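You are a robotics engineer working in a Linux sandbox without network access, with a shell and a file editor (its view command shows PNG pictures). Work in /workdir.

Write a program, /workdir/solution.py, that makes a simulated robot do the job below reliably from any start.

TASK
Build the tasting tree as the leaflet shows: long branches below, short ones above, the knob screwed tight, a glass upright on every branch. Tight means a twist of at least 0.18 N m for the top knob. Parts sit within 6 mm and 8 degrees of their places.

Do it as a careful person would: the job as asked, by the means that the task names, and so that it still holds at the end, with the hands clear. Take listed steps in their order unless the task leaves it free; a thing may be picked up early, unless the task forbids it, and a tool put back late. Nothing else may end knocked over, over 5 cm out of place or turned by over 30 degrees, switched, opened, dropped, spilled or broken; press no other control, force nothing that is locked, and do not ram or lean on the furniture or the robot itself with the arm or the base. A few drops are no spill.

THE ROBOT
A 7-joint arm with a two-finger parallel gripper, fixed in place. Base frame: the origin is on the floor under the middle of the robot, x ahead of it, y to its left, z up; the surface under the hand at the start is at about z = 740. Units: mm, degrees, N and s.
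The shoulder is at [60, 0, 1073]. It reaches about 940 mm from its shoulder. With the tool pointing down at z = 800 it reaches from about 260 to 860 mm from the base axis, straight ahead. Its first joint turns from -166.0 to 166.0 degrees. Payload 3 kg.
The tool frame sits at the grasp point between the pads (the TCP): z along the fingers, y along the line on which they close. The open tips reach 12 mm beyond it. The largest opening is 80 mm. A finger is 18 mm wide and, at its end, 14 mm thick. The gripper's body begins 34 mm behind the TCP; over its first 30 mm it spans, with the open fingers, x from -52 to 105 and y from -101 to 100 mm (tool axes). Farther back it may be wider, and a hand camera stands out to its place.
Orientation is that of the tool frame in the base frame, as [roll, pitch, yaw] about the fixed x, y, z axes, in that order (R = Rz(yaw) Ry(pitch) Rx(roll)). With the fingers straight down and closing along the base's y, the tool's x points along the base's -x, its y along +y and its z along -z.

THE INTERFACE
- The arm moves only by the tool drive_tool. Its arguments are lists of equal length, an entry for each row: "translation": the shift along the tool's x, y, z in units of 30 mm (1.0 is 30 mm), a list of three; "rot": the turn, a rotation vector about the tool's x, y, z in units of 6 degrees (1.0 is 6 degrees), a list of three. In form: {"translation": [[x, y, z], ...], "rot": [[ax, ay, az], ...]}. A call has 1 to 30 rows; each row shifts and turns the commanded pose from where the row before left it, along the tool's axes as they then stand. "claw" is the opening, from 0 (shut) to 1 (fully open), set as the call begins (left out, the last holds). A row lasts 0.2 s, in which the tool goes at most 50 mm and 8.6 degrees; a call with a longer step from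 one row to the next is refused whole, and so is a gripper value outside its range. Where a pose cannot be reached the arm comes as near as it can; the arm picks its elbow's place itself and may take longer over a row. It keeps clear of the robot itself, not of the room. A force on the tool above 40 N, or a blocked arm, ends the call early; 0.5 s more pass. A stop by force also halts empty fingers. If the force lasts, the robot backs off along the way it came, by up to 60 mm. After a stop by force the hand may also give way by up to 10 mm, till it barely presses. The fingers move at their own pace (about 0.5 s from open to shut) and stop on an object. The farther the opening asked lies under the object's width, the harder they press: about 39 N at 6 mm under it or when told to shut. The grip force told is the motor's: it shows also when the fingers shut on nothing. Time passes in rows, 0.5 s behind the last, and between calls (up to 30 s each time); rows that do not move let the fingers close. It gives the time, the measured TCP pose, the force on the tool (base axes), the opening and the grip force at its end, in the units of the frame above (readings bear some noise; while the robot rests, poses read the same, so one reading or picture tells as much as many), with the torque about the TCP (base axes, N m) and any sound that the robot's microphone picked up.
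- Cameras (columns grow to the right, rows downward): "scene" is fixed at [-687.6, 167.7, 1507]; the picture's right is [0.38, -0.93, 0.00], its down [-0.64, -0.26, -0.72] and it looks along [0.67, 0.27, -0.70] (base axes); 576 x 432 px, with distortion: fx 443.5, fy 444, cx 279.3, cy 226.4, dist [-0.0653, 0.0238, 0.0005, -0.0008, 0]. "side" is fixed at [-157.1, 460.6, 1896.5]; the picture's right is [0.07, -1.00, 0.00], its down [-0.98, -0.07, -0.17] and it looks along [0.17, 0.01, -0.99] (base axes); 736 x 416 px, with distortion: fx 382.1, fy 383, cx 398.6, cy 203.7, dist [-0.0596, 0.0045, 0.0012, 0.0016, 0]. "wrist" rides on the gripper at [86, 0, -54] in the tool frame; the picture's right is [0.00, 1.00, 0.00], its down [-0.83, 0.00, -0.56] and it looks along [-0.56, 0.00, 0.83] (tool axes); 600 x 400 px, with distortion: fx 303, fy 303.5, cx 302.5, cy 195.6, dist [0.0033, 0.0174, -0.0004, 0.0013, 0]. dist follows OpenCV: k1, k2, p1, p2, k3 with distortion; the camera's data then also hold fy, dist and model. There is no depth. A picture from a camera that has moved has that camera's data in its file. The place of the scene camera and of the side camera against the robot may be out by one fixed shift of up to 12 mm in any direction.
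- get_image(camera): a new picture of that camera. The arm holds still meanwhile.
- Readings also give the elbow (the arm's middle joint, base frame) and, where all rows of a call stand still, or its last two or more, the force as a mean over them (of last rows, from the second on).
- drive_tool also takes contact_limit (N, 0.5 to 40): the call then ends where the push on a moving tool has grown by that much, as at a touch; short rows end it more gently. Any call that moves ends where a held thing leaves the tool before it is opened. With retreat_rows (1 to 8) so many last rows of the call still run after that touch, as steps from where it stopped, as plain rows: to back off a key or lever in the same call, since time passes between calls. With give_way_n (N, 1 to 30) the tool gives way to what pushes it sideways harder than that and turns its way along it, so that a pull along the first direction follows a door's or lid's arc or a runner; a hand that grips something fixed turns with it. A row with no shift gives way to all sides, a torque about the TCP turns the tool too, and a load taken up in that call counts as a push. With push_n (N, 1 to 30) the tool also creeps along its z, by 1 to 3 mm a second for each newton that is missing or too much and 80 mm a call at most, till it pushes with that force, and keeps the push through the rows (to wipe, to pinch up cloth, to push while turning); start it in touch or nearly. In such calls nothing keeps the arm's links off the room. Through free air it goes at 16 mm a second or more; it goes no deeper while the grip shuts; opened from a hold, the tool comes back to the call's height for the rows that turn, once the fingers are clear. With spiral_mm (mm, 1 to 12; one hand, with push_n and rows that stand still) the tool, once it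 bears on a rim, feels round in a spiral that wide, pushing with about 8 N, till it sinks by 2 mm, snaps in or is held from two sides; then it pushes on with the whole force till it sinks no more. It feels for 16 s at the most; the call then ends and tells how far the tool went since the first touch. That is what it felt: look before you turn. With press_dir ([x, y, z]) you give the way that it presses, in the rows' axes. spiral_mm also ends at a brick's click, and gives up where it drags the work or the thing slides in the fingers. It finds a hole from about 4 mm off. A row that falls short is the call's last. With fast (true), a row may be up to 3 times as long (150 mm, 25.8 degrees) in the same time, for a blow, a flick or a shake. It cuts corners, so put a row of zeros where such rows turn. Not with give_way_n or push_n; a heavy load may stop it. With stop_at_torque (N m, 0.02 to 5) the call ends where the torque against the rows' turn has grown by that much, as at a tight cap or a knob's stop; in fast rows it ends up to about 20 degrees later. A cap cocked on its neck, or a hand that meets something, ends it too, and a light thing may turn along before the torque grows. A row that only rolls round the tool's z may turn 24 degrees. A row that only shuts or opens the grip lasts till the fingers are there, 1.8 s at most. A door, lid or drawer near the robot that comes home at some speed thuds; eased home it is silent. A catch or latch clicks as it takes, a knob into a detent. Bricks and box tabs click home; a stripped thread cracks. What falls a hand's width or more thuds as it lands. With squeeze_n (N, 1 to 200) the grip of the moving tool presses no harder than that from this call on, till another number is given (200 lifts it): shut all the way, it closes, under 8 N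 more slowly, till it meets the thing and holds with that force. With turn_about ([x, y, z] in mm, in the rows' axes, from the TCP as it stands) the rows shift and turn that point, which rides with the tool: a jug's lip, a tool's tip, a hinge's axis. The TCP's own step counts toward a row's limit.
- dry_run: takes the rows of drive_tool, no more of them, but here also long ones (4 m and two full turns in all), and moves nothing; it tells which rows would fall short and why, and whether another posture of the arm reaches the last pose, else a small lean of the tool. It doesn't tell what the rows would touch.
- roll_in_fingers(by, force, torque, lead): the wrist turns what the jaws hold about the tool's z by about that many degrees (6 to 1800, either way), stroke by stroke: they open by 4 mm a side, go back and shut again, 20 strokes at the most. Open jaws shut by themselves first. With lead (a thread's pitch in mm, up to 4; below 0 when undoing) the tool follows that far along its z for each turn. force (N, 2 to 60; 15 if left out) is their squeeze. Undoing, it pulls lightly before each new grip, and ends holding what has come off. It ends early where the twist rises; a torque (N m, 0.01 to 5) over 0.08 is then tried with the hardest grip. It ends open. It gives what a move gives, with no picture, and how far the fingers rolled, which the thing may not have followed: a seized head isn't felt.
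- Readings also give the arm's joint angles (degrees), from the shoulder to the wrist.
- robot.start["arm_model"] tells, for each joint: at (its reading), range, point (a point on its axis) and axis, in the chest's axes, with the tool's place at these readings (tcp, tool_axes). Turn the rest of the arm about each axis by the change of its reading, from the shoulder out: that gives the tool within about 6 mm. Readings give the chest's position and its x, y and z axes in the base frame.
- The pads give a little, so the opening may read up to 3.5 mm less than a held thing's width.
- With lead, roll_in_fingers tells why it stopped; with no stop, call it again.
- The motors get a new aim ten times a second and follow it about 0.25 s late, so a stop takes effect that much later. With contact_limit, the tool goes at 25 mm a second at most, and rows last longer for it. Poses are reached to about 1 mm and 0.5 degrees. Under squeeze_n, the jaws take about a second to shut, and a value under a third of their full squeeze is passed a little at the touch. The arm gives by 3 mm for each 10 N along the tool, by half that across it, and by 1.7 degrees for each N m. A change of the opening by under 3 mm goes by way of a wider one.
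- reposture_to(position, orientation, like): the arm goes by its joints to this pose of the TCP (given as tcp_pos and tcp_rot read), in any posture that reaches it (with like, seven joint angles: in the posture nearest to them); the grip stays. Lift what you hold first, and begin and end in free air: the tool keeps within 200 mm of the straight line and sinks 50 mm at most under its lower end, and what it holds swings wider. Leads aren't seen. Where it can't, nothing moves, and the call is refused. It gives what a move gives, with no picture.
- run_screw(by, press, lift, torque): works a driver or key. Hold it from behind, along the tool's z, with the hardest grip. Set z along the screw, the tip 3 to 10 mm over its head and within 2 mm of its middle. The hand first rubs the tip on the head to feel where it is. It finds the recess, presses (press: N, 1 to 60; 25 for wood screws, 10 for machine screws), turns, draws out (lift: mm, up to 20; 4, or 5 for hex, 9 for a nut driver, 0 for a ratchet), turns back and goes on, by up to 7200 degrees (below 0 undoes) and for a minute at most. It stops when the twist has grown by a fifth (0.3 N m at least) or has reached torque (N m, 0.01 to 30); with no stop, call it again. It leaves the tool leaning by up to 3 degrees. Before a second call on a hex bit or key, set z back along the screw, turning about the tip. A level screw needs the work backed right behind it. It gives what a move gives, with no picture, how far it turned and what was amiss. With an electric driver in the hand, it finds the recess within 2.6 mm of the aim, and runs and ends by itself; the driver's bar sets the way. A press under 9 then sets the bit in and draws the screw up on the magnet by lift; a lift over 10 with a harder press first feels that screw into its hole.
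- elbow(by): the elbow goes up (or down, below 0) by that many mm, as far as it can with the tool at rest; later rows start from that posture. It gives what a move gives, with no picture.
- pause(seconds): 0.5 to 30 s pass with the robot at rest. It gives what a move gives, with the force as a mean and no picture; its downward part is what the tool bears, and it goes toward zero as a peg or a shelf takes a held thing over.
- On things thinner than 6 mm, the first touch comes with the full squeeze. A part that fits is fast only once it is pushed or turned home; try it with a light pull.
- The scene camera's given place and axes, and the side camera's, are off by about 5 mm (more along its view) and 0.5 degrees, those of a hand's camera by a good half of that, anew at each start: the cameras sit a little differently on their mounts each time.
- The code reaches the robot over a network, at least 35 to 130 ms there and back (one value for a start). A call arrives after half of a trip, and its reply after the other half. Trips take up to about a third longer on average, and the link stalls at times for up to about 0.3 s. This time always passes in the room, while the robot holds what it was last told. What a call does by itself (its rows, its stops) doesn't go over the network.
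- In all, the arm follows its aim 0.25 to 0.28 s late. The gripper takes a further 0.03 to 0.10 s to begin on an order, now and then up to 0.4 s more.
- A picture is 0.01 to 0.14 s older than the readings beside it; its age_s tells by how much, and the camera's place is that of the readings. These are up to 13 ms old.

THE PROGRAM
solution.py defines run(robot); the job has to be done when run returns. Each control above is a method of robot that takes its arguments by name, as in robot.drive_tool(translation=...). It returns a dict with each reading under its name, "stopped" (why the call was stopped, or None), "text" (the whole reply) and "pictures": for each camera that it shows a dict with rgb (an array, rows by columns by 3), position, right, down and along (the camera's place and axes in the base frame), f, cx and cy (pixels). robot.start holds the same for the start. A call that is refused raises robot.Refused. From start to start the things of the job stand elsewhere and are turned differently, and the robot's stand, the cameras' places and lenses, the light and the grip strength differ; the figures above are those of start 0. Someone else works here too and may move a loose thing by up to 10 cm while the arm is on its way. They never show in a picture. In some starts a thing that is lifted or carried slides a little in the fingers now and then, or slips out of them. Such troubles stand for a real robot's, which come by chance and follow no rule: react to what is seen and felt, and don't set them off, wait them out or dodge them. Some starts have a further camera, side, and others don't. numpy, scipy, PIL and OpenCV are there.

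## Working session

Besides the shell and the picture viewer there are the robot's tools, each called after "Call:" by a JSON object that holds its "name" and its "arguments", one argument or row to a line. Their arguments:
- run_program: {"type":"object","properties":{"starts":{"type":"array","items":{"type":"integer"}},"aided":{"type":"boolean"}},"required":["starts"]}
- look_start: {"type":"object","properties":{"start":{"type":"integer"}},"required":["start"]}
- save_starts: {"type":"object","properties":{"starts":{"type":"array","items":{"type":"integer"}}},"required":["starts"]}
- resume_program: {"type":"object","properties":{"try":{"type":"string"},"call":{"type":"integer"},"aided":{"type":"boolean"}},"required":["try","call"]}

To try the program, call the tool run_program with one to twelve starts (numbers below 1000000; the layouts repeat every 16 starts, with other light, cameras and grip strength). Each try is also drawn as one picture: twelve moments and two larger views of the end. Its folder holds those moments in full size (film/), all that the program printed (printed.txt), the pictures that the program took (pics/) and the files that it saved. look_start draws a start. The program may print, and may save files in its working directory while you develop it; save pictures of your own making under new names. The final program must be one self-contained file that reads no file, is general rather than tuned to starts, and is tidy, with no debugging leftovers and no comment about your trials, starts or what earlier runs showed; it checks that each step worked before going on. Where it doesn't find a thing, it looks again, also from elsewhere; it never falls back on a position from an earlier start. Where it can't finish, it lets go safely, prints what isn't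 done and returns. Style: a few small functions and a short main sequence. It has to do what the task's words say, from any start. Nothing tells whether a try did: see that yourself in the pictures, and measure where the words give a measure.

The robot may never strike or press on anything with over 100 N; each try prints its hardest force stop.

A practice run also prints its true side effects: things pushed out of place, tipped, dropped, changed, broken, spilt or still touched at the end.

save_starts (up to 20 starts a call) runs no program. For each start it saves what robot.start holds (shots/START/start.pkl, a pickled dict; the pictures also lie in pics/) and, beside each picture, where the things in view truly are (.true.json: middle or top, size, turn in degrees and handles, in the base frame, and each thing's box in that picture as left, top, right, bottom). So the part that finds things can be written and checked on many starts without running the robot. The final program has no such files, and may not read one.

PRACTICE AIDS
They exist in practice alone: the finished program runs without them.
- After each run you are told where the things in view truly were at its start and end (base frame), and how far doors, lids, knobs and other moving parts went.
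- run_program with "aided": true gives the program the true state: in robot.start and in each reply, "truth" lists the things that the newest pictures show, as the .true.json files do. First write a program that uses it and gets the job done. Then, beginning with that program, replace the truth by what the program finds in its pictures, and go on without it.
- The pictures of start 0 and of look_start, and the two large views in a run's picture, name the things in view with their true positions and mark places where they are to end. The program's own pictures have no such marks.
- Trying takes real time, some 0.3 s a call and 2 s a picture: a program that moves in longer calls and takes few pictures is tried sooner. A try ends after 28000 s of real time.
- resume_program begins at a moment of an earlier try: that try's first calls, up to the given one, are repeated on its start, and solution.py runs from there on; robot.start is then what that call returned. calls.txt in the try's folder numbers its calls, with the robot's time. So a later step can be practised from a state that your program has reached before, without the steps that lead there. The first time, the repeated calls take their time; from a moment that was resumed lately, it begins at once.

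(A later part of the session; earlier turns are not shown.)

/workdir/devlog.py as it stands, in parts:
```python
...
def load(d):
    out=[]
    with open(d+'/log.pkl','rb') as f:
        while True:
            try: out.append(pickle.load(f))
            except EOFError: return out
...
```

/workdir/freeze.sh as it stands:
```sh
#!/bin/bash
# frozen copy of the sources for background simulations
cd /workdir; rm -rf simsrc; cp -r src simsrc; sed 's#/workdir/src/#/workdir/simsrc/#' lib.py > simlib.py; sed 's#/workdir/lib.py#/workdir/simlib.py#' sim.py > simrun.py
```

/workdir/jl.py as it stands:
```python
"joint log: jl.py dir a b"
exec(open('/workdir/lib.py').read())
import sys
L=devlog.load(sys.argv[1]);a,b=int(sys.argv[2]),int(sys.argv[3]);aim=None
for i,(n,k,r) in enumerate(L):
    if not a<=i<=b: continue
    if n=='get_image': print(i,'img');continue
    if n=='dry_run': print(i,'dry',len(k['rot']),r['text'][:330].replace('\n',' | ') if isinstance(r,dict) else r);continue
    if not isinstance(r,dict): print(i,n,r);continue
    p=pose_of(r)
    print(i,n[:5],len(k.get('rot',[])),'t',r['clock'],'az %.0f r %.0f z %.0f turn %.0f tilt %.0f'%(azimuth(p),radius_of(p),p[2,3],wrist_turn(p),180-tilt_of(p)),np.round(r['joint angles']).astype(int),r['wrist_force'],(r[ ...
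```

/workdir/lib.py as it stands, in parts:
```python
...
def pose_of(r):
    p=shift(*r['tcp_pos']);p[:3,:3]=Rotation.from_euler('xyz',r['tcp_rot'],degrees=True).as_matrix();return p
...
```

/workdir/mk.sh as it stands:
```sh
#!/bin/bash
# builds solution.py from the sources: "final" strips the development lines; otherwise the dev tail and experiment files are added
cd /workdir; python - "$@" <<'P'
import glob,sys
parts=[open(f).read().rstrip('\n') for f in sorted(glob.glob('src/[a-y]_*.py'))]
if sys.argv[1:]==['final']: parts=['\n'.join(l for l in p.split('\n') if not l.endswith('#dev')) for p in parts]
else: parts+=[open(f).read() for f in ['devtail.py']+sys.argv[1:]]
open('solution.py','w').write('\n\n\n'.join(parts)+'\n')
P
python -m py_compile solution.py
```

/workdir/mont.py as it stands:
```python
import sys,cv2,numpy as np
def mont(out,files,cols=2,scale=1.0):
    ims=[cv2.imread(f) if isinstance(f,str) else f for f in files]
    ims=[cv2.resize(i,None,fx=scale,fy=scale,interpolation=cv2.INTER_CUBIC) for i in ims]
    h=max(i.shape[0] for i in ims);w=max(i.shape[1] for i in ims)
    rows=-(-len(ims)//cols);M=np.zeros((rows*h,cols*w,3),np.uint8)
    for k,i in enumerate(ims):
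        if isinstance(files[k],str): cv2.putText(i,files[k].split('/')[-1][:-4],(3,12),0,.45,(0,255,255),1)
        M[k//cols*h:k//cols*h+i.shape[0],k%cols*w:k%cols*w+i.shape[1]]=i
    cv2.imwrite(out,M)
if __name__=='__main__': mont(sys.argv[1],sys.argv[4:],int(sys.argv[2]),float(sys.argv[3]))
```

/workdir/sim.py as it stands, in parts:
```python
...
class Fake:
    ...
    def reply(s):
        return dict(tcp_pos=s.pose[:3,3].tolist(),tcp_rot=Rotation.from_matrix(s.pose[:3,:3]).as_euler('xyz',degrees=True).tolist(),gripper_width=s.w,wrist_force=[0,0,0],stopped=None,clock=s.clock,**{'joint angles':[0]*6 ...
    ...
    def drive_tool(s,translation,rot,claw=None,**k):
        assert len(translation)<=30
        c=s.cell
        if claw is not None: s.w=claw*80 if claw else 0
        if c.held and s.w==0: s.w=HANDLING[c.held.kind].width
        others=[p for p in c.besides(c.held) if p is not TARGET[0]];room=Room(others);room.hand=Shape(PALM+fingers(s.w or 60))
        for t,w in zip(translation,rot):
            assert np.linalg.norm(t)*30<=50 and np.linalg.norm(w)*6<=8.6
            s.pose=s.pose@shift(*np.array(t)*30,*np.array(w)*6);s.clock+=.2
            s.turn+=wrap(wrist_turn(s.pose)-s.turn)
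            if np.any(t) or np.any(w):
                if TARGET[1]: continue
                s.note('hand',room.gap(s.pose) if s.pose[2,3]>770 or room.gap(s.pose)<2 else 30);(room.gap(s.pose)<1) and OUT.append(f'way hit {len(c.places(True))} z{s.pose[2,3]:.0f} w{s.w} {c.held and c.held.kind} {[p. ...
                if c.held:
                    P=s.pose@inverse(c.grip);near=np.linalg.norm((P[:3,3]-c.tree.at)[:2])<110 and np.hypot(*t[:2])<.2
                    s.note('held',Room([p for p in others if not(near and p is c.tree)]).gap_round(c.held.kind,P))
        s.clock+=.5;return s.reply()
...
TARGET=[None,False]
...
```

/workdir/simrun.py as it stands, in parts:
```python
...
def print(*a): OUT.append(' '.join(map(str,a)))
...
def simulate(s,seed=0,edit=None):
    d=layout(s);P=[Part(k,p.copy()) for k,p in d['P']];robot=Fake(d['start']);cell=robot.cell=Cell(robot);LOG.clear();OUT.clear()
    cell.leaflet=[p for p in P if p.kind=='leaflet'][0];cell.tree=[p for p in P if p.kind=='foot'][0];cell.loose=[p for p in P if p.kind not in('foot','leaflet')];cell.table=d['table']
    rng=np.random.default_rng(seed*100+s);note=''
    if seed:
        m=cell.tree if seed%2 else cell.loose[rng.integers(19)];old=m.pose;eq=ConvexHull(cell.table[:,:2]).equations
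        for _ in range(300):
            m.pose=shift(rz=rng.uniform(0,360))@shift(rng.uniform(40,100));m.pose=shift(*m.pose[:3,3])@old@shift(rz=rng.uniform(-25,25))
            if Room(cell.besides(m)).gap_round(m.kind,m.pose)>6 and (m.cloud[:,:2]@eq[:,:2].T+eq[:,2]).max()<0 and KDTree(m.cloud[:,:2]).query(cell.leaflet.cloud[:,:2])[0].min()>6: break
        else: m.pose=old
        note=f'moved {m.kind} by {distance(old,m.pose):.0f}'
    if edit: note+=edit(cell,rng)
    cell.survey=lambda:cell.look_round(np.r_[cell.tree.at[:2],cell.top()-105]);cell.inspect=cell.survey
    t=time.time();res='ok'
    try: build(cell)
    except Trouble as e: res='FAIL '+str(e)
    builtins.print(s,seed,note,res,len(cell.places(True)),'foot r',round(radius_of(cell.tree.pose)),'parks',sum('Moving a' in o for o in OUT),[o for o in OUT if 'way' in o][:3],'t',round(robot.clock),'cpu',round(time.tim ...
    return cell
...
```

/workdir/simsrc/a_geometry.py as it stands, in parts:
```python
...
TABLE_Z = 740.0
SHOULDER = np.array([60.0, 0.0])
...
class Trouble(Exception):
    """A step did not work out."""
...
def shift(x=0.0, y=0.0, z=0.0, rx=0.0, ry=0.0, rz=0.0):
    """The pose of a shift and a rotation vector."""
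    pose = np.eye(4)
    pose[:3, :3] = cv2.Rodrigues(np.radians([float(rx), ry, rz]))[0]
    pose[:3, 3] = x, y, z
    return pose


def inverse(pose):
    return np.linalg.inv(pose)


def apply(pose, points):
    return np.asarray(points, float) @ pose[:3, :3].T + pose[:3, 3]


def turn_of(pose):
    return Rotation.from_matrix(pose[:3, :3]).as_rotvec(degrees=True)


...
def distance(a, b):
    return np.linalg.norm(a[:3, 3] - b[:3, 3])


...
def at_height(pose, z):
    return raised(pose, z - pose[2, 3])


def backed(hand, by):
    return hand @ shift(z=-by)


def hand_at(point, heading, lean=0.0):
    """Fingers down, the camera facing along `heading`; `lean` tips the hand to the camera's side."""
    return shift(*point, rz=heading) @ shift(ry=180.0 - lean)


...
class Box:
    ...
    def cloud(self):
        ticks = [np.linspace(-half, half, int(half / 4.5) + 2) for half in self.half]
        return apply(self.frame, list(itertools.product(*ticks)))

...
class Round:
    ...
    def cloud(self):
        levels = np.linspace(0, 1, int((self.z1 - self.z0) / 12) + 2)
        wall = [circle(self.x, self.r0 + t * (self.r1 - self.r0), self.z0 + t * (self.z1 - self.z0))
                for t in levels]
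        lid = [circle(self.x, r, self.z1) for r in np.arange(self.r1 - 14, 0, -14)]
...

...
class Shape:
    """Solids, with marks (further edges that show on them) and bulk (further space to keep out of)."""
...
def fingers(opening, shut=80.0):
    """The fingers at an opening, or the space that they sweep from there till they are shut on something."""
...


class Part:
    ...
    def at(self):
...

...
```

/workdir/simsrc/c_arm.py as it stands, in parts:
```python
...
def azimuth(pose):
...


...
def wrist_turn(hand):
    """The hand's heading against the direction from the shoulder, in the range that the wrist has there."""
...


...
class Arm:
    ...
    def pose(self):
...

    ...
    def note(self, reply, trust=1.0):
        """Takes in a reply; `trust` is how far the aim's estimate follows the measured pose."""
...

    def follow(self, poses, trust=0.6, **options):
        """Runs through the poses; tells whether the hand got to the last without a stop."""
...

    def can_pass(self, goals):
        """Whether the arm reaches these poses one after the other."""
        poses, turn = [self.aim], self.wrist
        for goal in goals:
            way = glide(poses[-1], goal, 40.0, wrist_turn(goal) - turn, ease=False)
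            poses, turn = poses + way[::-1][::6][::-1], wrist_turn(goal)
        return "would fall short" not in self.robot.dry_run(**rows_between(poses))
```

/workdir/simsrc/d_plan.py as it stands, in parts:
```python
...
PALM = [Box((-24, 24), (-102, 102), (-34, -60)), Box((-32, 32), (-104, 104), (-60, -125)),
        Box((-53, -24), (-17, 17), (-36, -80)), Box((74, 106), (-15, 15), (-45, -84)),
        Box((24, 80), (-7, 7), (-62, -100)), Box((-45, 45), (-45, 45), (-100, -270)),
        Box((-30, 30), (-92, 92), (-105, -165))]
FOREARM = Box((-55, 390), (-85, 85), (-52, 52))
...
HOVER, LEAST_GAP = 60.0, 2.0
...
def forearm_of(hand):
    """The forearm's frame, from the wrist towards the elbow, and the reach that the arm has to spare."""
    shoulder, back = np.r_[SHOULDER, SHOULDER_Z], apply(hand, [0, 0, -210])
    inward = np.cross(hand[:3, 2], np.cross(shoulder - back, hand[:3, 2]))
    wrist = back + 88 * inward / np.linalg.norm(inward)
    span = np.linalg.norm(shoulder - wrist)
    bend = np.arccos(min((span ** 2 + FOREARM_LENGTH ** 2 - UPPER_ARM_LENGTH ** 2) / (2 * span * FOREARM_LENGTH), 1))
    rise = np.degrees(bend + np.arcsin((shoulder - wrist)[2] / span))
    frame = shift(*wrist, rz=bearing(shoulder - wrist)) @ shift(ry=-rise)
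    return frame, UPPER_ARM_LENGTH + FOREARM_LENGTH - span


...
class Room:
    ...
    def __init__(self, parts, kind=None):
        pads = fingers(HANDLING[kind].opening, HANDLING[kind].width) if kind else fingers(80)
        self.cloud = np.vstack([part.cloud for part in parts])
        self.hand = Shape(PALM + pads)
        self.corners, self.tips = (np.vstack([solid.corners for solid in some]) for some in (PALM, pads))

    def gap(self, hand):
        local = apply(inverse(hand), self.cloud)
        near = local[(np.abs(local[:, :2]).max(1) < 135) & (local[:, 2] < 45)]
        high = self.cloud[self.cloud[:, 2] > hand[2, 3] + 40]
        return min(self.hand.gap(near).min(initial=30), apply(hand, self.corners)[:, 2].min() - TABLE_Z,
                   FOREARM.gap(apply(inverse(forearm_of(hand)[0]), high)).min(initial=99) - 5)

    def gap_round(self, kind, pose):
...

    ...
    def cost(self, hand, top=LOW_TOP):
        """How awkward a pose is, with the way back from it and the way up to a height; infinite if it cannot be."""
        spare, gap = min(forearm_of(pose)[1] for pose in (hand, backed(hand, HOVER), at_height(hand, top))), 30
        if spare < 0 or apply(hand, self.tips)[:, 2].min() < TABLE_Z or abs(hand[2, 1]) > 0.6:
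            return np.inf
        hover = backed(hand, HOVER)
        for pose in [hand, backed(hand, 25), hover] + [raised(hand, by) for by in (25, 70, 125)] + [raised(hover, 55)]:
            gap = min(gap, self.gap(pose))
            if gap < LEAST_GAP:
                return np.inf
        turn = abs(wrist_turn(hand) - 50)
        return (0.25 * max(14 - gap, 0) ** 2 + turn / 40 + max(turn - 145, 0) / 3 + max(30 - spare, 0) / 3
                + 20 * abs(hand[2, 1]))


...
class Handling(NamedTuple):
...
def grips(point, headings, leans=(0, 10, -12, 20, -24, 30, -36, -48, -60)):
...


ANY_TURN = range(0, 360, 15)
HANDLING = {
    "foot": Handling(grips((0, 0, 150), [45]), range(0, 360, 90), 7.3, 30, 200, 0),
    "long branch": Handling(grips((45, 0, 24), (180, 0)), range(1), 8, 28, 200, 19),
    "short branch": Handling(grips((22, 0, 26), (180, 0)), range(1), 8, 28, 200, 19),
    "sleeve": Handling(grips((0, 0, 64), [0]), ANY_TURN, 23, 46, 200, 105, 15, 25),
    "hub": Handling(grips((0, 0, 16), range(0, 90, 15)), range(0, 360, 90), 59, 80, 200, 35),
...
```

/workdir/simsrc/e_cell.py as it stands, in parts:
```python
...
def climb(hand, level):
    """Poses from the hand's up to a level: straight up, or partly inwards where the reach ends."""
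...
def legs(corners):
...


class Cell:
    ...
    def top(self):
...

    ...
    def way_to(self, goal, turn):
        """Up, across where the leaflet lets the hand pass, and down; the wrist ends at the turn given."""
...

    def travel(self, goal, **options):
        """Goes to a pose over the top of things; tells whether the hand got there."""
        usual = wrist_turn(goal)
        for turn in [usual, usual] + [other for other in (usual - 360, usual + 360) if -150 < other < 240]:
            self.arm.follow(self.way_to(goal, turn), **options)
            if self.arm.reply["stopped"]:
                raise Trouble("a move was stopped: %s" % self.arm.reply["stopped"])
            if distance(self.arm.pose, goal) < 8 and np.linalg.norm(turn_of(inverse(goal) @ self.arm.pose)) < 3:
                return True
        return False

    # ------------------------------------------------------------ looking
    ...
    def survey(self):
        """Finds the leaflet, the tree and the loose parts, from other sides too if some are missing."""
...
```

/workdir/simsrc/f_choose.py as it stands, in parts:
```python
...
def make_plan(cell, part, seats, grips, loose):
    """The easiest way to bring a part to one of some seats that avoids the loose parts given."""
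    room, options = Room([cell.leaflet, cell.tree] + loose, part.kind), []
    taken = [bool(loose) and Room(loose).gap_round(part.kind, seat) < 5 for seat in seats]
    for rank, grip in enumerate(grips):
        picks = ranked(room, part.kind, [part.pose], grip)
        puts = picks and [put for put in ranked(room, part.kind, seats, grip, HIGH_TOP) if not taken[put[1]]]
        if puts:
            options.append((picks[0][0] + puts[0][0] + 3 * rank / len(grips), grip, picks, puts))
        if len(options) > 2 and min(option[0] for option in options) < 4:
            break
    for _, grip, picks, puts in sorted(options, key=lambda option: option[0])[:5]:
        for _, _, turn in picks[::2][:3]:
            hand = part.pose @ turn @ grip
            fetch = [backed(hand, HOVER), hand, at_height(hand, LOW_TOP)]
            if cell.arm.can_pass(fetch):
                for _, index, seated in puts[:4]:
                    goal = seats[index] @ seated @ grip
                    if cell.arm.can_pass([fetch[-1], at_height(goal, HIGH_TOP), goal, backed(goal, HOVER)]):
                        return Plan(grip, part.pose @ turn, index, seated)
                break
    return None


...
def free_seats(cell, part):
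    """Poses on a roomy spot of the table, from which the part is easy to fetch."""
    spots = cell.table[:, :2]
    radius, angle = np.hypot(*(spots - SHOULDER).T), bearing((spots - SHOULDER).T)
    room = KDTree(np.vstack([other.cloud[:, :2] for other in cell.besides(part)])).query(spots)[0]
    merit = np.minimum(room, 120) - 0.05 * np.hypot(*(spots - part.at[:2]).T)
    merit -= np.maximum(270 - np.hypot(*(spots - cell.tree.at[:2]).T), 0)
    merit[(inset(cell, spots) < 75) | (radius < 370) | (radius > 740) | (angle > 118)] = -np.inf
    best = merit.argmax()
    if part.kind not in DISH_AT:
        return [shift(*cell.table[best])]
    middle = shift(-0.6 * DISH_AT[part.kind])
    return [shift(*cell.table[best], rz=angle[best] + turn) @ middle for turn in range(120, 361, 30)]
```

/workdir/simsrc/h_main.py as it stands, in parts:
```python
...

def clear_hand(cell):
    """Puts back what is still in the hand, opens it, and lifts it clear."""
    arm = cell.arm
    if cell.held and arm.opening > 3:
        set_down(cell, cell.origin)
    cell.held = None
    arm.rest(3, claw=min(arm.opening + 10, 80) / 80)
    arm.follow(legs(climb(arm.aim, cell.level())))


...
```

```bash
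cd /workdir && python - <<'P'
exec(open('/workdir/lib.py').read())
L=devlog.load('runs/027_start21');m=L[0][2]['arm_model']
for j in m['joints'] if isinstance(m,dict) else m: print(j)
print({k:v for k,v in m.items() if k!='joints'})
import glob
rows=[]
for d in glob.glob('runs/02[1-9]_*'):
    try: L=devlog.load(d)
    except: continue
    for n,k,r in L:
        if isinstance(r,dict) and 'joint angles' in r and n=='drive_tool':
            p=pose_of(r);f,sp=forearm_of(p);j=r['joint angles']
            rows.append([*j,719.4-sp,np.degrees(np.arccos(-f[:3,0]@p[:3,2]))])
rows=np.array(rows);pickle.dump(rows,open('v/j.pkl','wb'))
nat=rows[np.abs(rows[:,2])<30]
print(len(rows),len(nat));print(nat.min(0),nat.max(0))
for lo in range(30,160,10):
    s=nat[(nat[:,3]>lo)&(nat[:,3]<=lo+10)]
    if len(s): print(lo,len(s),s[:,7].min(),s[:,7].max())
print(np.percentile(nat[:,8]-nat[:,5],[0,1,50,99,100]))
print(np.percentile(np.abs(rows[:,2]),[50,75,90,95]))
P
sed -n 135,175p runs/027_start25/printed.txt | cut -c1-200
```

```text
  refit short branch #61 [-0.91  0.11 -0.06  0.05  1.19  0.42] 0.67/210
CK p10 call 257 t 742.6 real 1009
Moving a short branch to a free spot.
  refit short branch #62 [ 2.32  4.84  0.    0.    0.   -4.13] 0.82/193
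shut t 758.8 F [ 0.07 -0.26 -0.05] w 7.4 [ 0.39 -0.54  0.66 -0.27  0.2  -0.15]  
set down t 771.9 F [-0.2 -0.3  0.4] w 7.4 [ 0.09 -0.57 -0.1  -0.09  0.1  -0.03] row 9: the force on the tool changed by 
  refit short branch #63 [ 0.2  -0.2   0.    0.    0.    0.47] 0.82/193
CK p10 call 271 t 776.3 real 1045
Moving a short branch to a free spot.
  refit short branch #64 [-0.43  0.35  0.    0.    0.   -0.32] 0.84/219
shut t 789.5 F [-0.21 -0.13  0.18] w 7.6 [-0.04  0.38  0.06  0.1  -0.   -0.03]  
set down t 802.0 F [-0.7 -0.9  0.9] w 7.6 [ 0.07  1.18 -0.4  -0.1  -0.   -0.32] row 8: the force on the tool changed by 
  refit short branch #65 [0.05 2.24 0.   0.   0.   0.12] 0.85/219
CK p10 call 292 t 806.2 real 1081
Setback: found no short branch that can be brought to the tree.
  refit foot #66 [-1.18  0.16  0.    0.    0.   -0.07] 0.69/5357
  refit foot #67 [ 1.06 -0.2   0.    0.    0.   -0.03] 0.71/6146
  refit short branch #68 [-1.09  4.14  0.13 -0.03 -0.38  3.99] -0.01/771
['g', 'g', 'g', 'g', 'g', 'g', 'g', 's', 'g']
CK p10 call 321 t 845.0 real 1142
  refit short branch #69 [-1.26  4.44  0.    0.    0.    0.6 ] 0.80/232
shut t 869.2 F [-0.28 -0.07  0.13] w 7.6 [-1.13  1.44  0.46  0.24  0.1   0.23]  
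  inhand short branch #70 [ 0.61 -0.02 -0.15  0.09 -0.03  0.06] 0.69/162
  refit foot #71 [-0.37  0.72  0.    0.    0.   -0.07] 0.66/1136
  inhand short branch #72 [-0.45  0.03  0.76  0.01  0.52  0.43] 0.61/160
  tree under the hand 0.64/872
pushed t 887.4 F [ 1.2 -0.1 -1. ] w 7.6 [ 0.8  -0.54 18.34  0.07  0.71 -0.15] row 6: the force on the tool changed by 
pushed t 890.8 F [0.8 0.1 0. ] w 7.6 [ 0.7  -0.94  1.74  0.07  0.71 -0.15] row 15: the force on the tool changed b 
  refit short branch #73 [-1.35  0.05 -0.54  0.05  1.15  0.23] 0.69/210
CK p11 call 341 t 895.5 real 1198
  refit glass #74 [-1.29  0.48  0.    0.    0.    0.  ] 0.72/129
shut t 918.3 F [ 0.19 -0.12  0.1 ] w 49.7 [ 1.05  0.38 -0.84  0.07  0.1  -0.09]  
  inhand glass #75 [ 1.16 -0.69  0.81 -0.09 -0.66 -0.03] 0.66/108
  refit foot #76 [ 0.48 -0.7   0.    0.    0.   -0.03] 0.68/1607
  inhand glass #77 [-0.4   0.38  0.2  -0.07  0.04 -0.03] 0.68/111
  tree under the hand 0.61/461
pushed t 940.7 F [ 0.3 -0.2  1.6] w 49.4 [-0.03  0.61  0.47 -0.02 -0.08 -0.14] row 12: the force on the tool changed b 
  refit glass #78 [ 1.78 -0.6   0.04  0.03 -0.49  0.  ] 0.74/100
CK p12 call 359 t 945.1 real 1269
  refit glass #79 [ 0.9  -1.69  0.    0.    0.    0.  ] 0.79/77
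shut t 968.8 F [0.08 0.11 0.05] w 51.0 [-1.05 -0.28  0.36 -0.4  -0.   -0.  ]  Traceback (most recent call last):
  File "<stdin>", line 3, in <module>
KeyError: 'joints'
```

```bash
cd /workdir && python - <<'P'
exec(open('/workdir/lib.py').read())
L=devlog.load('runs/027_start21');m=L[0][2]['arm_model']
print(m)
import glob
rows=[]
for d in glob.glob('runs/02[1-9]_*'):
    try: L=devlog.load(d)
    except: continue
    for n,k,r in L:
        if isinstance(r,dict) and 'joint angles' in r and n=='drive_tool':
            p=pose_of(r);f,sp=forearm_of(p);j=r['joint angles']
            rows.append([*j,719.4-sp,np.degrees(np.arccos(-f[:3,0]@p[:3,2]))])
rows=np.array(rows);pickle.dump(rows,open('v/j.pkl','wb'))
nat=rows[np.abs(rows[:,2])<30]
print(len(rows),len(nat));print(nat.min(0),nat.max(0))
for lo in range(30,160,10):
    s=nat[(nat[:,3]>lo)&(nat[:,3]<=lo+10)]
    if len(s): print(lo,len(s),s[:,7].min(),s[:,7].max())
print(np.percentile(nat[:,8]-nat[:,5],[0,1,50,99,100]))
print(np.percentile(np.abs(rows[:,2]),[50,75,90,95]))
P
python jl.py runs/027_start25 255 325 | cut -c1-400
```

```text
{'at': [69.43, -16.45, 0.14, 144.8, 0.05, 51.66, 69.55], 'range': [[-164.0, 164.0], [-99.0, 99.0], [-164.0, 164.0], [6.0, 174.0], [-164.0, 164.0], [-33.0, 179.0], [-209.0, 119.0]], 'point': [[60.0, 0.0, 0.0], [60.0, 0.0, 0.0], [28.6, -83.8, 303.1], [56.2, -9.6, 326.4], [179.3, 320.5, 152.9], [179.3, 320.5, 152.9], [210.1, 402.9, 45.9]], 'axis': [[0.0, 0.0, 1.0], [-0.9362, 0.3513, 0.0], [-0.0995, -0.2652, 0.9591], [-0.9371, 0.3492, -0.0007], [0.2743, 0.7348, -0.6204], [-0.9369, 0.3497, -0.0001], [0.0, -0.0001, -1.0]], 'slides': [False, False, False, False, False, False, False], 'tcp': [210.1, 402.9, -54.1], 'tool_axes': [[-1.0, 0.0004, 0.0], [0.0004, 1.0, -0.0001], [0.0, -0.0001, -1.0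]]}
1268 451
[  16.8   -23.6   -29.9    23.9   -40.6    -3.3  -208.2   303.08    9.36] [137.7   72.2   29.9  153.    69.4  107.6  119.2  720.61 120.85]
30 2 720.1428943438261 720.1596512068211
40 2 711.9783154239346 713.0281368092429
50 5 686.9631440057112 700.9279135463028
60 24 667.2808929100389 687.1467658089203
70 33 641.7711293918912 668.9207160446864
80 26 613.3221908667459 643.119717308653
90 73 575.683309356116 612.1466314377464
100 63 536.3966173317043 580.9465853025787
110 52 490.17029449787503 535.5112944656294
120 60 433.18317352623706 494.9218024824043
130 50 382.78008734204286 442.97432473416995
140 46 343.08763039243 399.5713274635082
150 12 303.07659924870563 344.2666591869184
[-1.89  2.17 12.16 13.85 15.34]
[ 39.1   72.33 140.5  154.16]
255 drive 4 t 739.8 az 75 r 566 z 911 turn -48 tilt 9 [-55 -21 132 128  16  34  39] [-0.8, -0.1, 0.1]  
256 drive 11 t 742.6 az 76 r 561 z 969 turn -49 tilt 9 [-47 -13 123 127   7  40  46] [0.1, -0.4, 0.1]  
257 img
258 dry 6 every row is in reach
259 dry 8 every row is in reach
260 drive 18 t 748.8 az 94 r 668 z 985 turn 43 tilt 5 [-52 -34 139  92  20  66 -55] [-0.4, 0.0, -0.7]  
261 drive 18 t 753.0 az 103 r 724 z 825 turn 89 tilt 12 [-47 -57 143  81  24  53 -97] [-0.4, -0.1, 0.4]  
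262 img
263 drive 15 t 757.0 az 102 r 725 z 768 turn 86 tilt 12 [-50 -64 144  77  26  50 -94] [-0.4, 0.0, 0.0]  
264 drive 5 t 758.8 az 102 r 725 z 768 turn 86 tilt 12 [-50 -64 144  77  26  51 -94] [-0.3, 0.1, -1.1]  
265 drive 4 t 760.1 az 102 r 724 z 786 turn 86 tilt 12 [-49 -62 143  78  26  52 -94] [0.2, 0.5, -0.3]  
266 drive 25 t 765.8 az 105 r 729 z 854 turn 59 tilt 12 [-46 -60 139  71  27  67 -70] [-0.4, -0.4, -0.4]  
267 drive 16 t 769.5 az 105 r 727 z 776 turn 59 tilt 12 [-48 -67 141  68  30  62 -69] [0.1, -0.4, -1.1]  
268 drive 11 t 771.9 az 105 r 728 z 768 turn 59 tilt 12 [-48 -68 141  68  30  62 -69] [-0.2, -0.3, 0.4] stopped in row 9: the force on the tool changed by as much as was aske 
269 drive 4 t 773.5 az 105 r 727 z 768 turn 59 tilt 12 [-48 -68 141  68  30  62 -69] [0.6, 0.7, 0.0]  
270 drive 11 t 776.3 az 106 r 734 z 826 turn 58 tilt 12 [-46 -64 139  67  29  67 -68] [0.1, 0.5, 0.2]  
271 img
272 dry 3 every row is in reach
273 dry 6 would fall short: row 4, 5, 6 (row 4: joint 3, 7 at its end (1 is at the shoulder); short by 32.0 mm and 11.0 degrees; another posture of the arm reaches the last pose)
274 dry 3 every row is in reach
275 dry 6 would fall short: row 4, 5, 6 (row 4: joint 3, 7 at its end (1 is at the shoulder); short by 40.0 mm and 13.0 degrees; another posture of the arm reaches the last pose)
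276 dry 3 every row is in reach
277 dry 6 would fall short: row 4, 5, 6 (row 4: joint 3, 7 at its end (1 is at the shoulder); short by 32.0 mm and 11.0 degrees; another posture of the arm reaches the last pose)
278 dry 3 every row is in reach
279 dry 6 would fall short: row 4, 5, 6 (row 4: joint 3, 7 at its end (1 is at the shoulder); short by 40.0 mm and 13.0 degrees; another posture of the arm reaches the last pose)
280 dry 3 every row is in reach
281 dry 5 every row is in reach
282 drive 23 t 784.0 az 105 r 728 z 828 turn 59 tilt 0 [-47 -57 141  79  39  57 -78] [0.0, -0.5, -1.2]  
283 img
284 drive 14 t 787.7 az 105 r 729 z 767 turn 59 tilt 0 [-48 -64 142  76  43  54 -80] [-0.3, -1.4, -0.4]  
285 drive 5 t 789.5 az 105 r 729 z 767 turn 59 tilt 0 [-48 -64 142  76  43  54 -80] [0.1, 0.2, 0.0]  
286 drive 4 t 790.9 az 105 r 729 z 788 turn 59 tilt 0 [-47 -62 141  77  42  55 -80] [0.4, 0.4, -0.7]  
287 drive 23 t 796.1 az 108 r 740 z 852 turn 59 tilt 0 [-44 -58 138  75  40  61 -78] [-0.1, -0.6, 0.1]  
288 drive 16 t 799.9 az 108 r 739 z 774 turn 60 tilt 0 [-46 -66 142  73  43  56 -79] [0.1, -0.3, -0.9]  
289 drive 11 t 802.0 az 108 r 740 z 767 turn 60 tilt 0 [-46 -67 142  72  43  56 -79] [-0.7, -0.9, 0.9] stopped in row 8: the force on the tool changed by as much as was aske 
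290 drive 4 t 803.6 az 108 r 740 z 767 turn 60 tilt 0 [-46 -67 142  72  43  56 -79] [-0.2, 1.2, -0.2]  
291 drive 10 t 806.2 az 108 r 741 z 828 turn 60 tilt 0 [-44 -61 139  74  41  60 -78] [0.2, 0.4, 0.5]  
292 img
293 dry 3 every row is in reach
294 dry 6 would fall short: row 4, 5, 6 (row 4: joint 3, 7 at its end (1 is at the shoulder); short by 36.0 mm and 11.0 degrees; another posture of the arm reaches the last pose)
295 dry 3 every row is in reach
296 dry 6 would fall short: row 4, 5, 6 (row 4: joint 3, 7 at its end (1 is at the shoulder); short by 43.0 mm and 13.0 degrees; another posture of the arm reaches the last pose)
297 dry 3 every row is in reach
298 dry 6 would fall short: row 4, 5, 6 (row 4: joint 3, 7 at its end (1 is at the shoulder); short by 36.0 mm and 11.0 degrees; another posture of the arm reaches the last pose)
299 dry 3 every row is in reach
300 dry 6 would fall short: row 4, 5, 6 (row 4: joint 3, 7 at its end (1 is at the shoulder); short by 43.0 mm and 13.0 degrees; another posture of the arm reaches the last pose)
301 dry 3 every row is in reach
302 dry 5 every row is in reach
303 drive 3 t 809.9 az 108 r 741 z 828 turn 59 tilt 0 [-44 -61 139  74  41  60 -78] [0.3, 0.1, -0.9]  
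304 drive 9 t 812.3 az 108 r 740 z 986 turn 59 tilt 0 [-41 -50 132  71  36  74 -76] [-0.2, 0.6, 0.2]  
305 drive 12 t 816.0 az 110 r 494 z 1182 turn -0 tilt 17 [-20   1 131 101  -1  97   1] [0.0, -0.3, -0.8]  
306 img
307 drive 8 t 818.4 az 85 r 495 z 1185 turn -0 tilt 17 [-28   2 114 100  -1  98   1] [-0.6, 1.0, 0.1]  
308 img
309 drive 8 t 820.8 az 60 r 494 z 1186 turn -0 tilt 17 [-39   5 102 100  -3  98   4] [-0.3, 0.1, 0.4]  
310 img
311 drive 8 t 823.2 az 35 r 497 z 1186 turn 0 tilt 17 [-54  10  95  99  -8  98   8] [0.4, 0.0, 0.3]  
312 img
313 drive 16 t 829.8 az 54 r 577 z 1087 turn 88 tilt 9 [-18  31  88 108 -41  77 -61] [-0.8, 0.3, -0.4]  
314 drive 15 t 833.4 az 72 r 646 z 992 turn 171 tilt 0 [  12   57   81   98  -58   78 -138] [0.1, -0.1, 0.2]  
315 img
316 drive 15 t 837.2 az 74 r 597 z 1001 turn 89 tilt 25 [ 20  35  71 108 -58  80 -51] [0.0, 0.1, 0.4]  
317 img
318 drive 16 t 841.2 az 72 r 541 z 993 turn 0 tilt 0 [ -5  21  80 125 -26  54  18] [-0.7, 0.1, -0.1]  
319 img
320 drive 15 t 845.0 az 71 r 599 z 1000 turn -79 tilt 25 [ 13  29  59 108  -1  62  77] [0.1, 1.5, -0.9]  
321 img
322 dry 6 every row is in reach
323 dry 9 every row is in reach
324 drive 18 t 859.4 az 96 r 689 z 990 turn 15 tilt 1 [ 50  49  64  86 -45  75   8] [0.0, -0.1, -0.9]  
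325 drive 18 t 863.6 az 107 r 731 z 827 turn 59 tilt 10 [ 63  71  62  82 -59  58 -35] [0.3, -0.3, -0.6]  
```

```bash
cd /workdir && python - <<'P'
def sub(f,a,b):
    s=open(f).read(); assert s.count(a)==1,(f,a,s.count(a)); open(f,'w').write(s.replace(a,b))
sub('src/d_plan.py','''    inward = np.cross(hand[:3, 2], np.cross(shoulder - back, hand[:3, 2]))
''','''    inward = shoulder - back - hand[:3, 2] * ((shoulder - back) @ hand[:3, 2])
''')
sub('src/d_plan.py','''        self.hand = Shape(PALM + pads)
        self.corners, self.tips = (np.vstack([solid.corners for solid in some]) for some in (PALM, pads))

    def gap(self, hand):
        local = apply(inverse(hand), self.cloud)
        near = local[(np.abs(local[:, :2]).max(1) < 135) & (local[:, 2] < 45)]
        high = self.cloud[self.cloud[:, 2] > hand[2, 3] + 40]
        return min(self.hand.gap(near).min(initial=30), apply(hand, self.corners)[:, 2].min() - TABLE_Z,
                   FOREARM.gap(apply(inverse(forearm_of(hand)[0]), high)).min(initial=99) - 5)
''','''        self.boxes = np.array([(box.frame[:3, 3], box.half) for box in PALM + pads])
        self.corners, self.tips = (np.vstack([box.corners for box in some]) for some in (PALM, pads))

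    def gap(self, hand):
        x, y, z = local = hand[:3, :3].T @ (self.cloud - hand[:3, 3]).T
        near = local[:, (np.abs(x - 25) < 100) & (np.abs(y) < 125) & (z < 30), None]
        outside = np.maximum(np.abs(near - self.boxes[:, 0].T[:, None]) - self.boxes[:, 1].T[:, None], 0)
        high = self.cloud[self.cloud[:, 2] > hand[2, 3] + 40]
        return min(np.sqrt((outside ** 2).sum(0).min(initial=400)), apply(hand, self.corners)[:, 2].min() - TABLE_Z,
                   FOREARM.gap(apply(inverse(forearm_of(hand)[0]), high)).min(initial=99) - 5)
''')
sub('src/d_plan.py','''        spare, gap = min(forearm_of(pose)[1] for pose in (hand, backed(hand, HOVER), at_height(hand, top))), 30
        if spare < 0 or apply(hand, self.tips)[:, 2].min() < TABLE_Z or abs(hand[2, 1]) > 0.6:
            return np.inf
        hover = backed(hand, HOVER)
''','''        hover, gap = backed(hand, HOVER), 30
        forearms = [forearm_of(pose) for pose in (hand, hover, at_height(hand, top))]
        spare, crook = np.min([(spare, -frame[:3, 2] @ hand[:3, 2]) for frame, spare in forearms], axis=0)
        if spare < 0 or crook < -0.2 or apply(hand, self.tips)[:, 2].min() < TABLE_Z or abs(hand[2, 1]) > 0.6:
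            return np.inf
''')
sub('src/d_plan.py','''                + 20 * abs(hand[2, 1]))''','''                + 25 * max(0.35 - crook, 0) + 20 * abs(hand[2, 1]))''')
sub('src/d_plan.py','''    "long branch": Handling(grips((45, 0, 24), (180, 0)), range(1), 8, 28, 200, 19),
    "short branch": Handling(grips((22, 0, 26), (180, 0)), range(1), 8, 28, 200, 19),
''','''    "long branch": Handling(bar_grips((45, 24), (52, 29), (30, 29)), range(1), 8, 20, 200, 19),
    "short branch": Handling(bar_grips((22, 26), (25, 29), (8, 29)), range(1), 8, 20, 200, 19),
''')
sub('src/d_plan.py','''ANY_TURN = range''','''def bar_grips(*spots):
    return [grip for x, z in spots for grip in grips((x, 0, z), (180, 0))]


ANY_TURN = range''')
sub('src/c_arm.py','''    def can_pass(self, goals):''','''    def straighten(self, goal):
        """Goes by the joints to a pose in free air, in the posture that has the elbow on top."""
        self.aim = goal
        self.note(self.robot.reposture_to(
            position=goal[:3, 3].tolist(), like=[float(azimuth(goal)), 0, 0, 120, 0, 60, -float(wrist_turn(goal))],
            orientation=Rotation.from_matrix(goal[:3, :3]).as_euler("xyz", degrees=True).tolist()), 1.0)

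    def can_pass(self, goals):''')
sub('src/e_cell.py','''    def travel(self, goal, **options):
        """Goes to a pose over the top of things; tells whether the hand got there."""
        usual = wrist_turn(goal)
        for turn in [usual, usual] + [other for other in (usual - 360, usual + 360) if -150 < other < 240]:
            self.arm.follow(self.way_to(goal, turn), **options)
            if self.arm.reply["stopped"]:
                raise Trouble("a move was stopped: %s" % self.arm.reply["stopped"])
            if distance(self.arm.pose, goal) < 8 and np.linalg.norm(turn_of(inverse(goal) @ self.arm.pose)) < 3:
                return True
        return False
''','''    def go(self, goal, turn, **options):
        self.arm.follow(self.way_to(goal, turn), **options)
        if self.arm.reply["stopped"]:
            raise Trouble("a move was stopped: %s" % self.arm.reply["stopped"])
        return distance(self.arm.pose, goal) < 8 and np.linalg.norm(turn_of(inverse(goal) @ self.arm.pose)) < 3

    def unwind(self, turn=45.0):
        """Brings the arm back to its plain posture, high over the table, if it has wandered from that."""
        if abs(self.arm.reply["joint angles"][2]) > 35:
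            angle = azimuth(self.arm.aim)
            rest = hand_at(apply(shift(*SHOULDER, rz=angle), [520, 0, TABLE_Z + 350]), angle + turn)
            if not self.go(rest, turn):
                self.arm.follow(legs(climb(self.arm.aim, rest[2, 3])))
            before = np.round(self.arm.reply["joint angles"]), self.arm.reply["clock"]  #dev
            self.arm.straighten(rest)
            print("  unwind", *before, np.round(self.arm.reply["joint angles"]), self.arm.reply["clock"])  #dev

    def travel(self, goal, **options):
        """Goes to a pose over the top of things, in another posture if need be; tells whether the hand got there."""
        usual = wrist_turn(goal)
        if self.go(goal, usual, **options):
            return True
        for turn in [usual] + [other for other in (usual - 360, usual + 360) if -150 < other < 240]:
            print("  fell short", round(usual), round(turn), self.arm.reply["joint angles"])  #dev
            self.unwind(np.clip(turn, -90, 180))
            if self.go(goal, turn, **options):
                return True
        return False
''')
sub('src/f_choose.py','''    for _, grip, picks, puts in sorted(options''','''    cell.unwind()
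    for _, grip, picks, puts in sorted(options''')
sub('src/f_choose.py','''    merit = np.minimum(room, 120) - 0.05 * np.hypot(*(spots - part.at[:2]).T)
''','''    merit = np.minimum(room, 150) - 0.03 * np.hypot(*(spots - part.at[:2]).T) - 0.1 * np.abs(radius - 600)
''')
sub('src/f_choose.py','3 * rank / len(grips)','rank / 3')
sub('src/h_main.py','''    clear_hand(cell)
    cell.survey()''','''    clear_hand(cell)
    cell.unwind()
    cell.survey()''')
s=open('sim.py').read()
s=s.replace("room.hand=Shape(PALM+fingers(s.w or 60))","room.boxes=np.array([(b.frame[:3,3],b.half) for b in PALM+fingers(s.w or HANDLING[TARGET[0].kind].width if TARGET[0] else s.w or 30)])").replace('setattr(r,"hand",room.hand)','setattr(r,"boxes",room.boxes)')
s=s.replace("s.note('spare',","s.note('crook',-10*forearm_of(s.pose)[0][:3,2]@s.pose[:3,2]);s.note('spare',")
open('sim.py','w').write(s)
P
(OMP_NUM_THREADS=1 python sim.py "[13,6]" "[1]" > v/a.txt 2>&1 &); OMP_NUM_THREADS=1 python sim.py "[10,5]" "[1]"; sleep 5; cat v/a.txt
```

```text
10 1 moved foot by 71 ok 19 foot r 620 parks 9 [] t 903 cpu 75 {'hand': (5.1, 0, ['release']), 'crook': (3.9, 11, ['pick']), 'spare': (2.4, 3, ['pick']), 'wrist': (17.4, 10, ['look_at_tree']), 'held': (9.6, 0, ['pick'])} h g24 g g l l l10 s g s l48 l20 s h12 k12 s s s g s10 g20 g10 g24 g10 g g g g 
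5 1 moved foot by 64 ok 19 foot r 635 parks 4 [] t 770 cpu 62 {'hand': (3.0, 7, ['release']), 'crook': (2.4, 13, ['release']), 'spare': (7.8, 10, ['set_down']), 'wrist': (20.7, 3, ['look_at_tree']), 'held': (8.3, 10, ['set_down'])} s12 s l l10 l10 l l10 s h12 k s s s s12 s g20 g24 g20 g10 g g g30 g 
13 1 moved foot by 49 ok 19 foot r 659 parks 5 [] t 792 cpu 62 {'hand': (2.6, 14, ['release']), 'crook': (-1.8, 10, ['pick']), 'spare': (7.4, 18, ['pick']), 'wrist': (13.9, 10, ['lower']), 'held': (19.2, 0, ['pick'])} s12 g g l10 l10 l10 g l s h k12 s s s s36 s g20 g20 g24 g g30 g g g30 
6 1 moved foot by 42 ok 19 foot r 505 parks 3 [] t 735 cpu 55 {'hand': (4.6, 7, ['lower']), 'crook': (2.6, 2, ['lower']), 'spare': (18.4, 15, ['look_at_tree']), 'wrist': (3.3, 0, ['look_at_tree']), 'held': (17.3, 6, ['look_at_tree'])} s g g l10 l10 l10 l10 s h k24 s20 s s s g20 g24 g24 g10 g g g g 
```

```bash
cd /workdir && sed -i 's#puts\[0\]\[0\] + rank / 3#puts[0][0] + 6 * rank / len(grips)#' src/f_choose.py && grep -n "rank /" src/f_choose.py && python - <<'P'
s=open('sim.py').read()
s=s.replace("gap_round(m.kind,m.pose)>6","gap_round(m.kind,m.pose)>4")
open('sim.py','w').write(s)
P
./freeze.sh; ./mk.sh; (OMP_NUM_THREADS=1 nice -n 19 python simrun.py "range(16)" "[3,2]" > v/sim2.txt 2>&1 &)
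```

```text
38:            options.append((picks[0][0] + puts[0][0] + 6 * rank / len(grips), grip, picks, puts))
```

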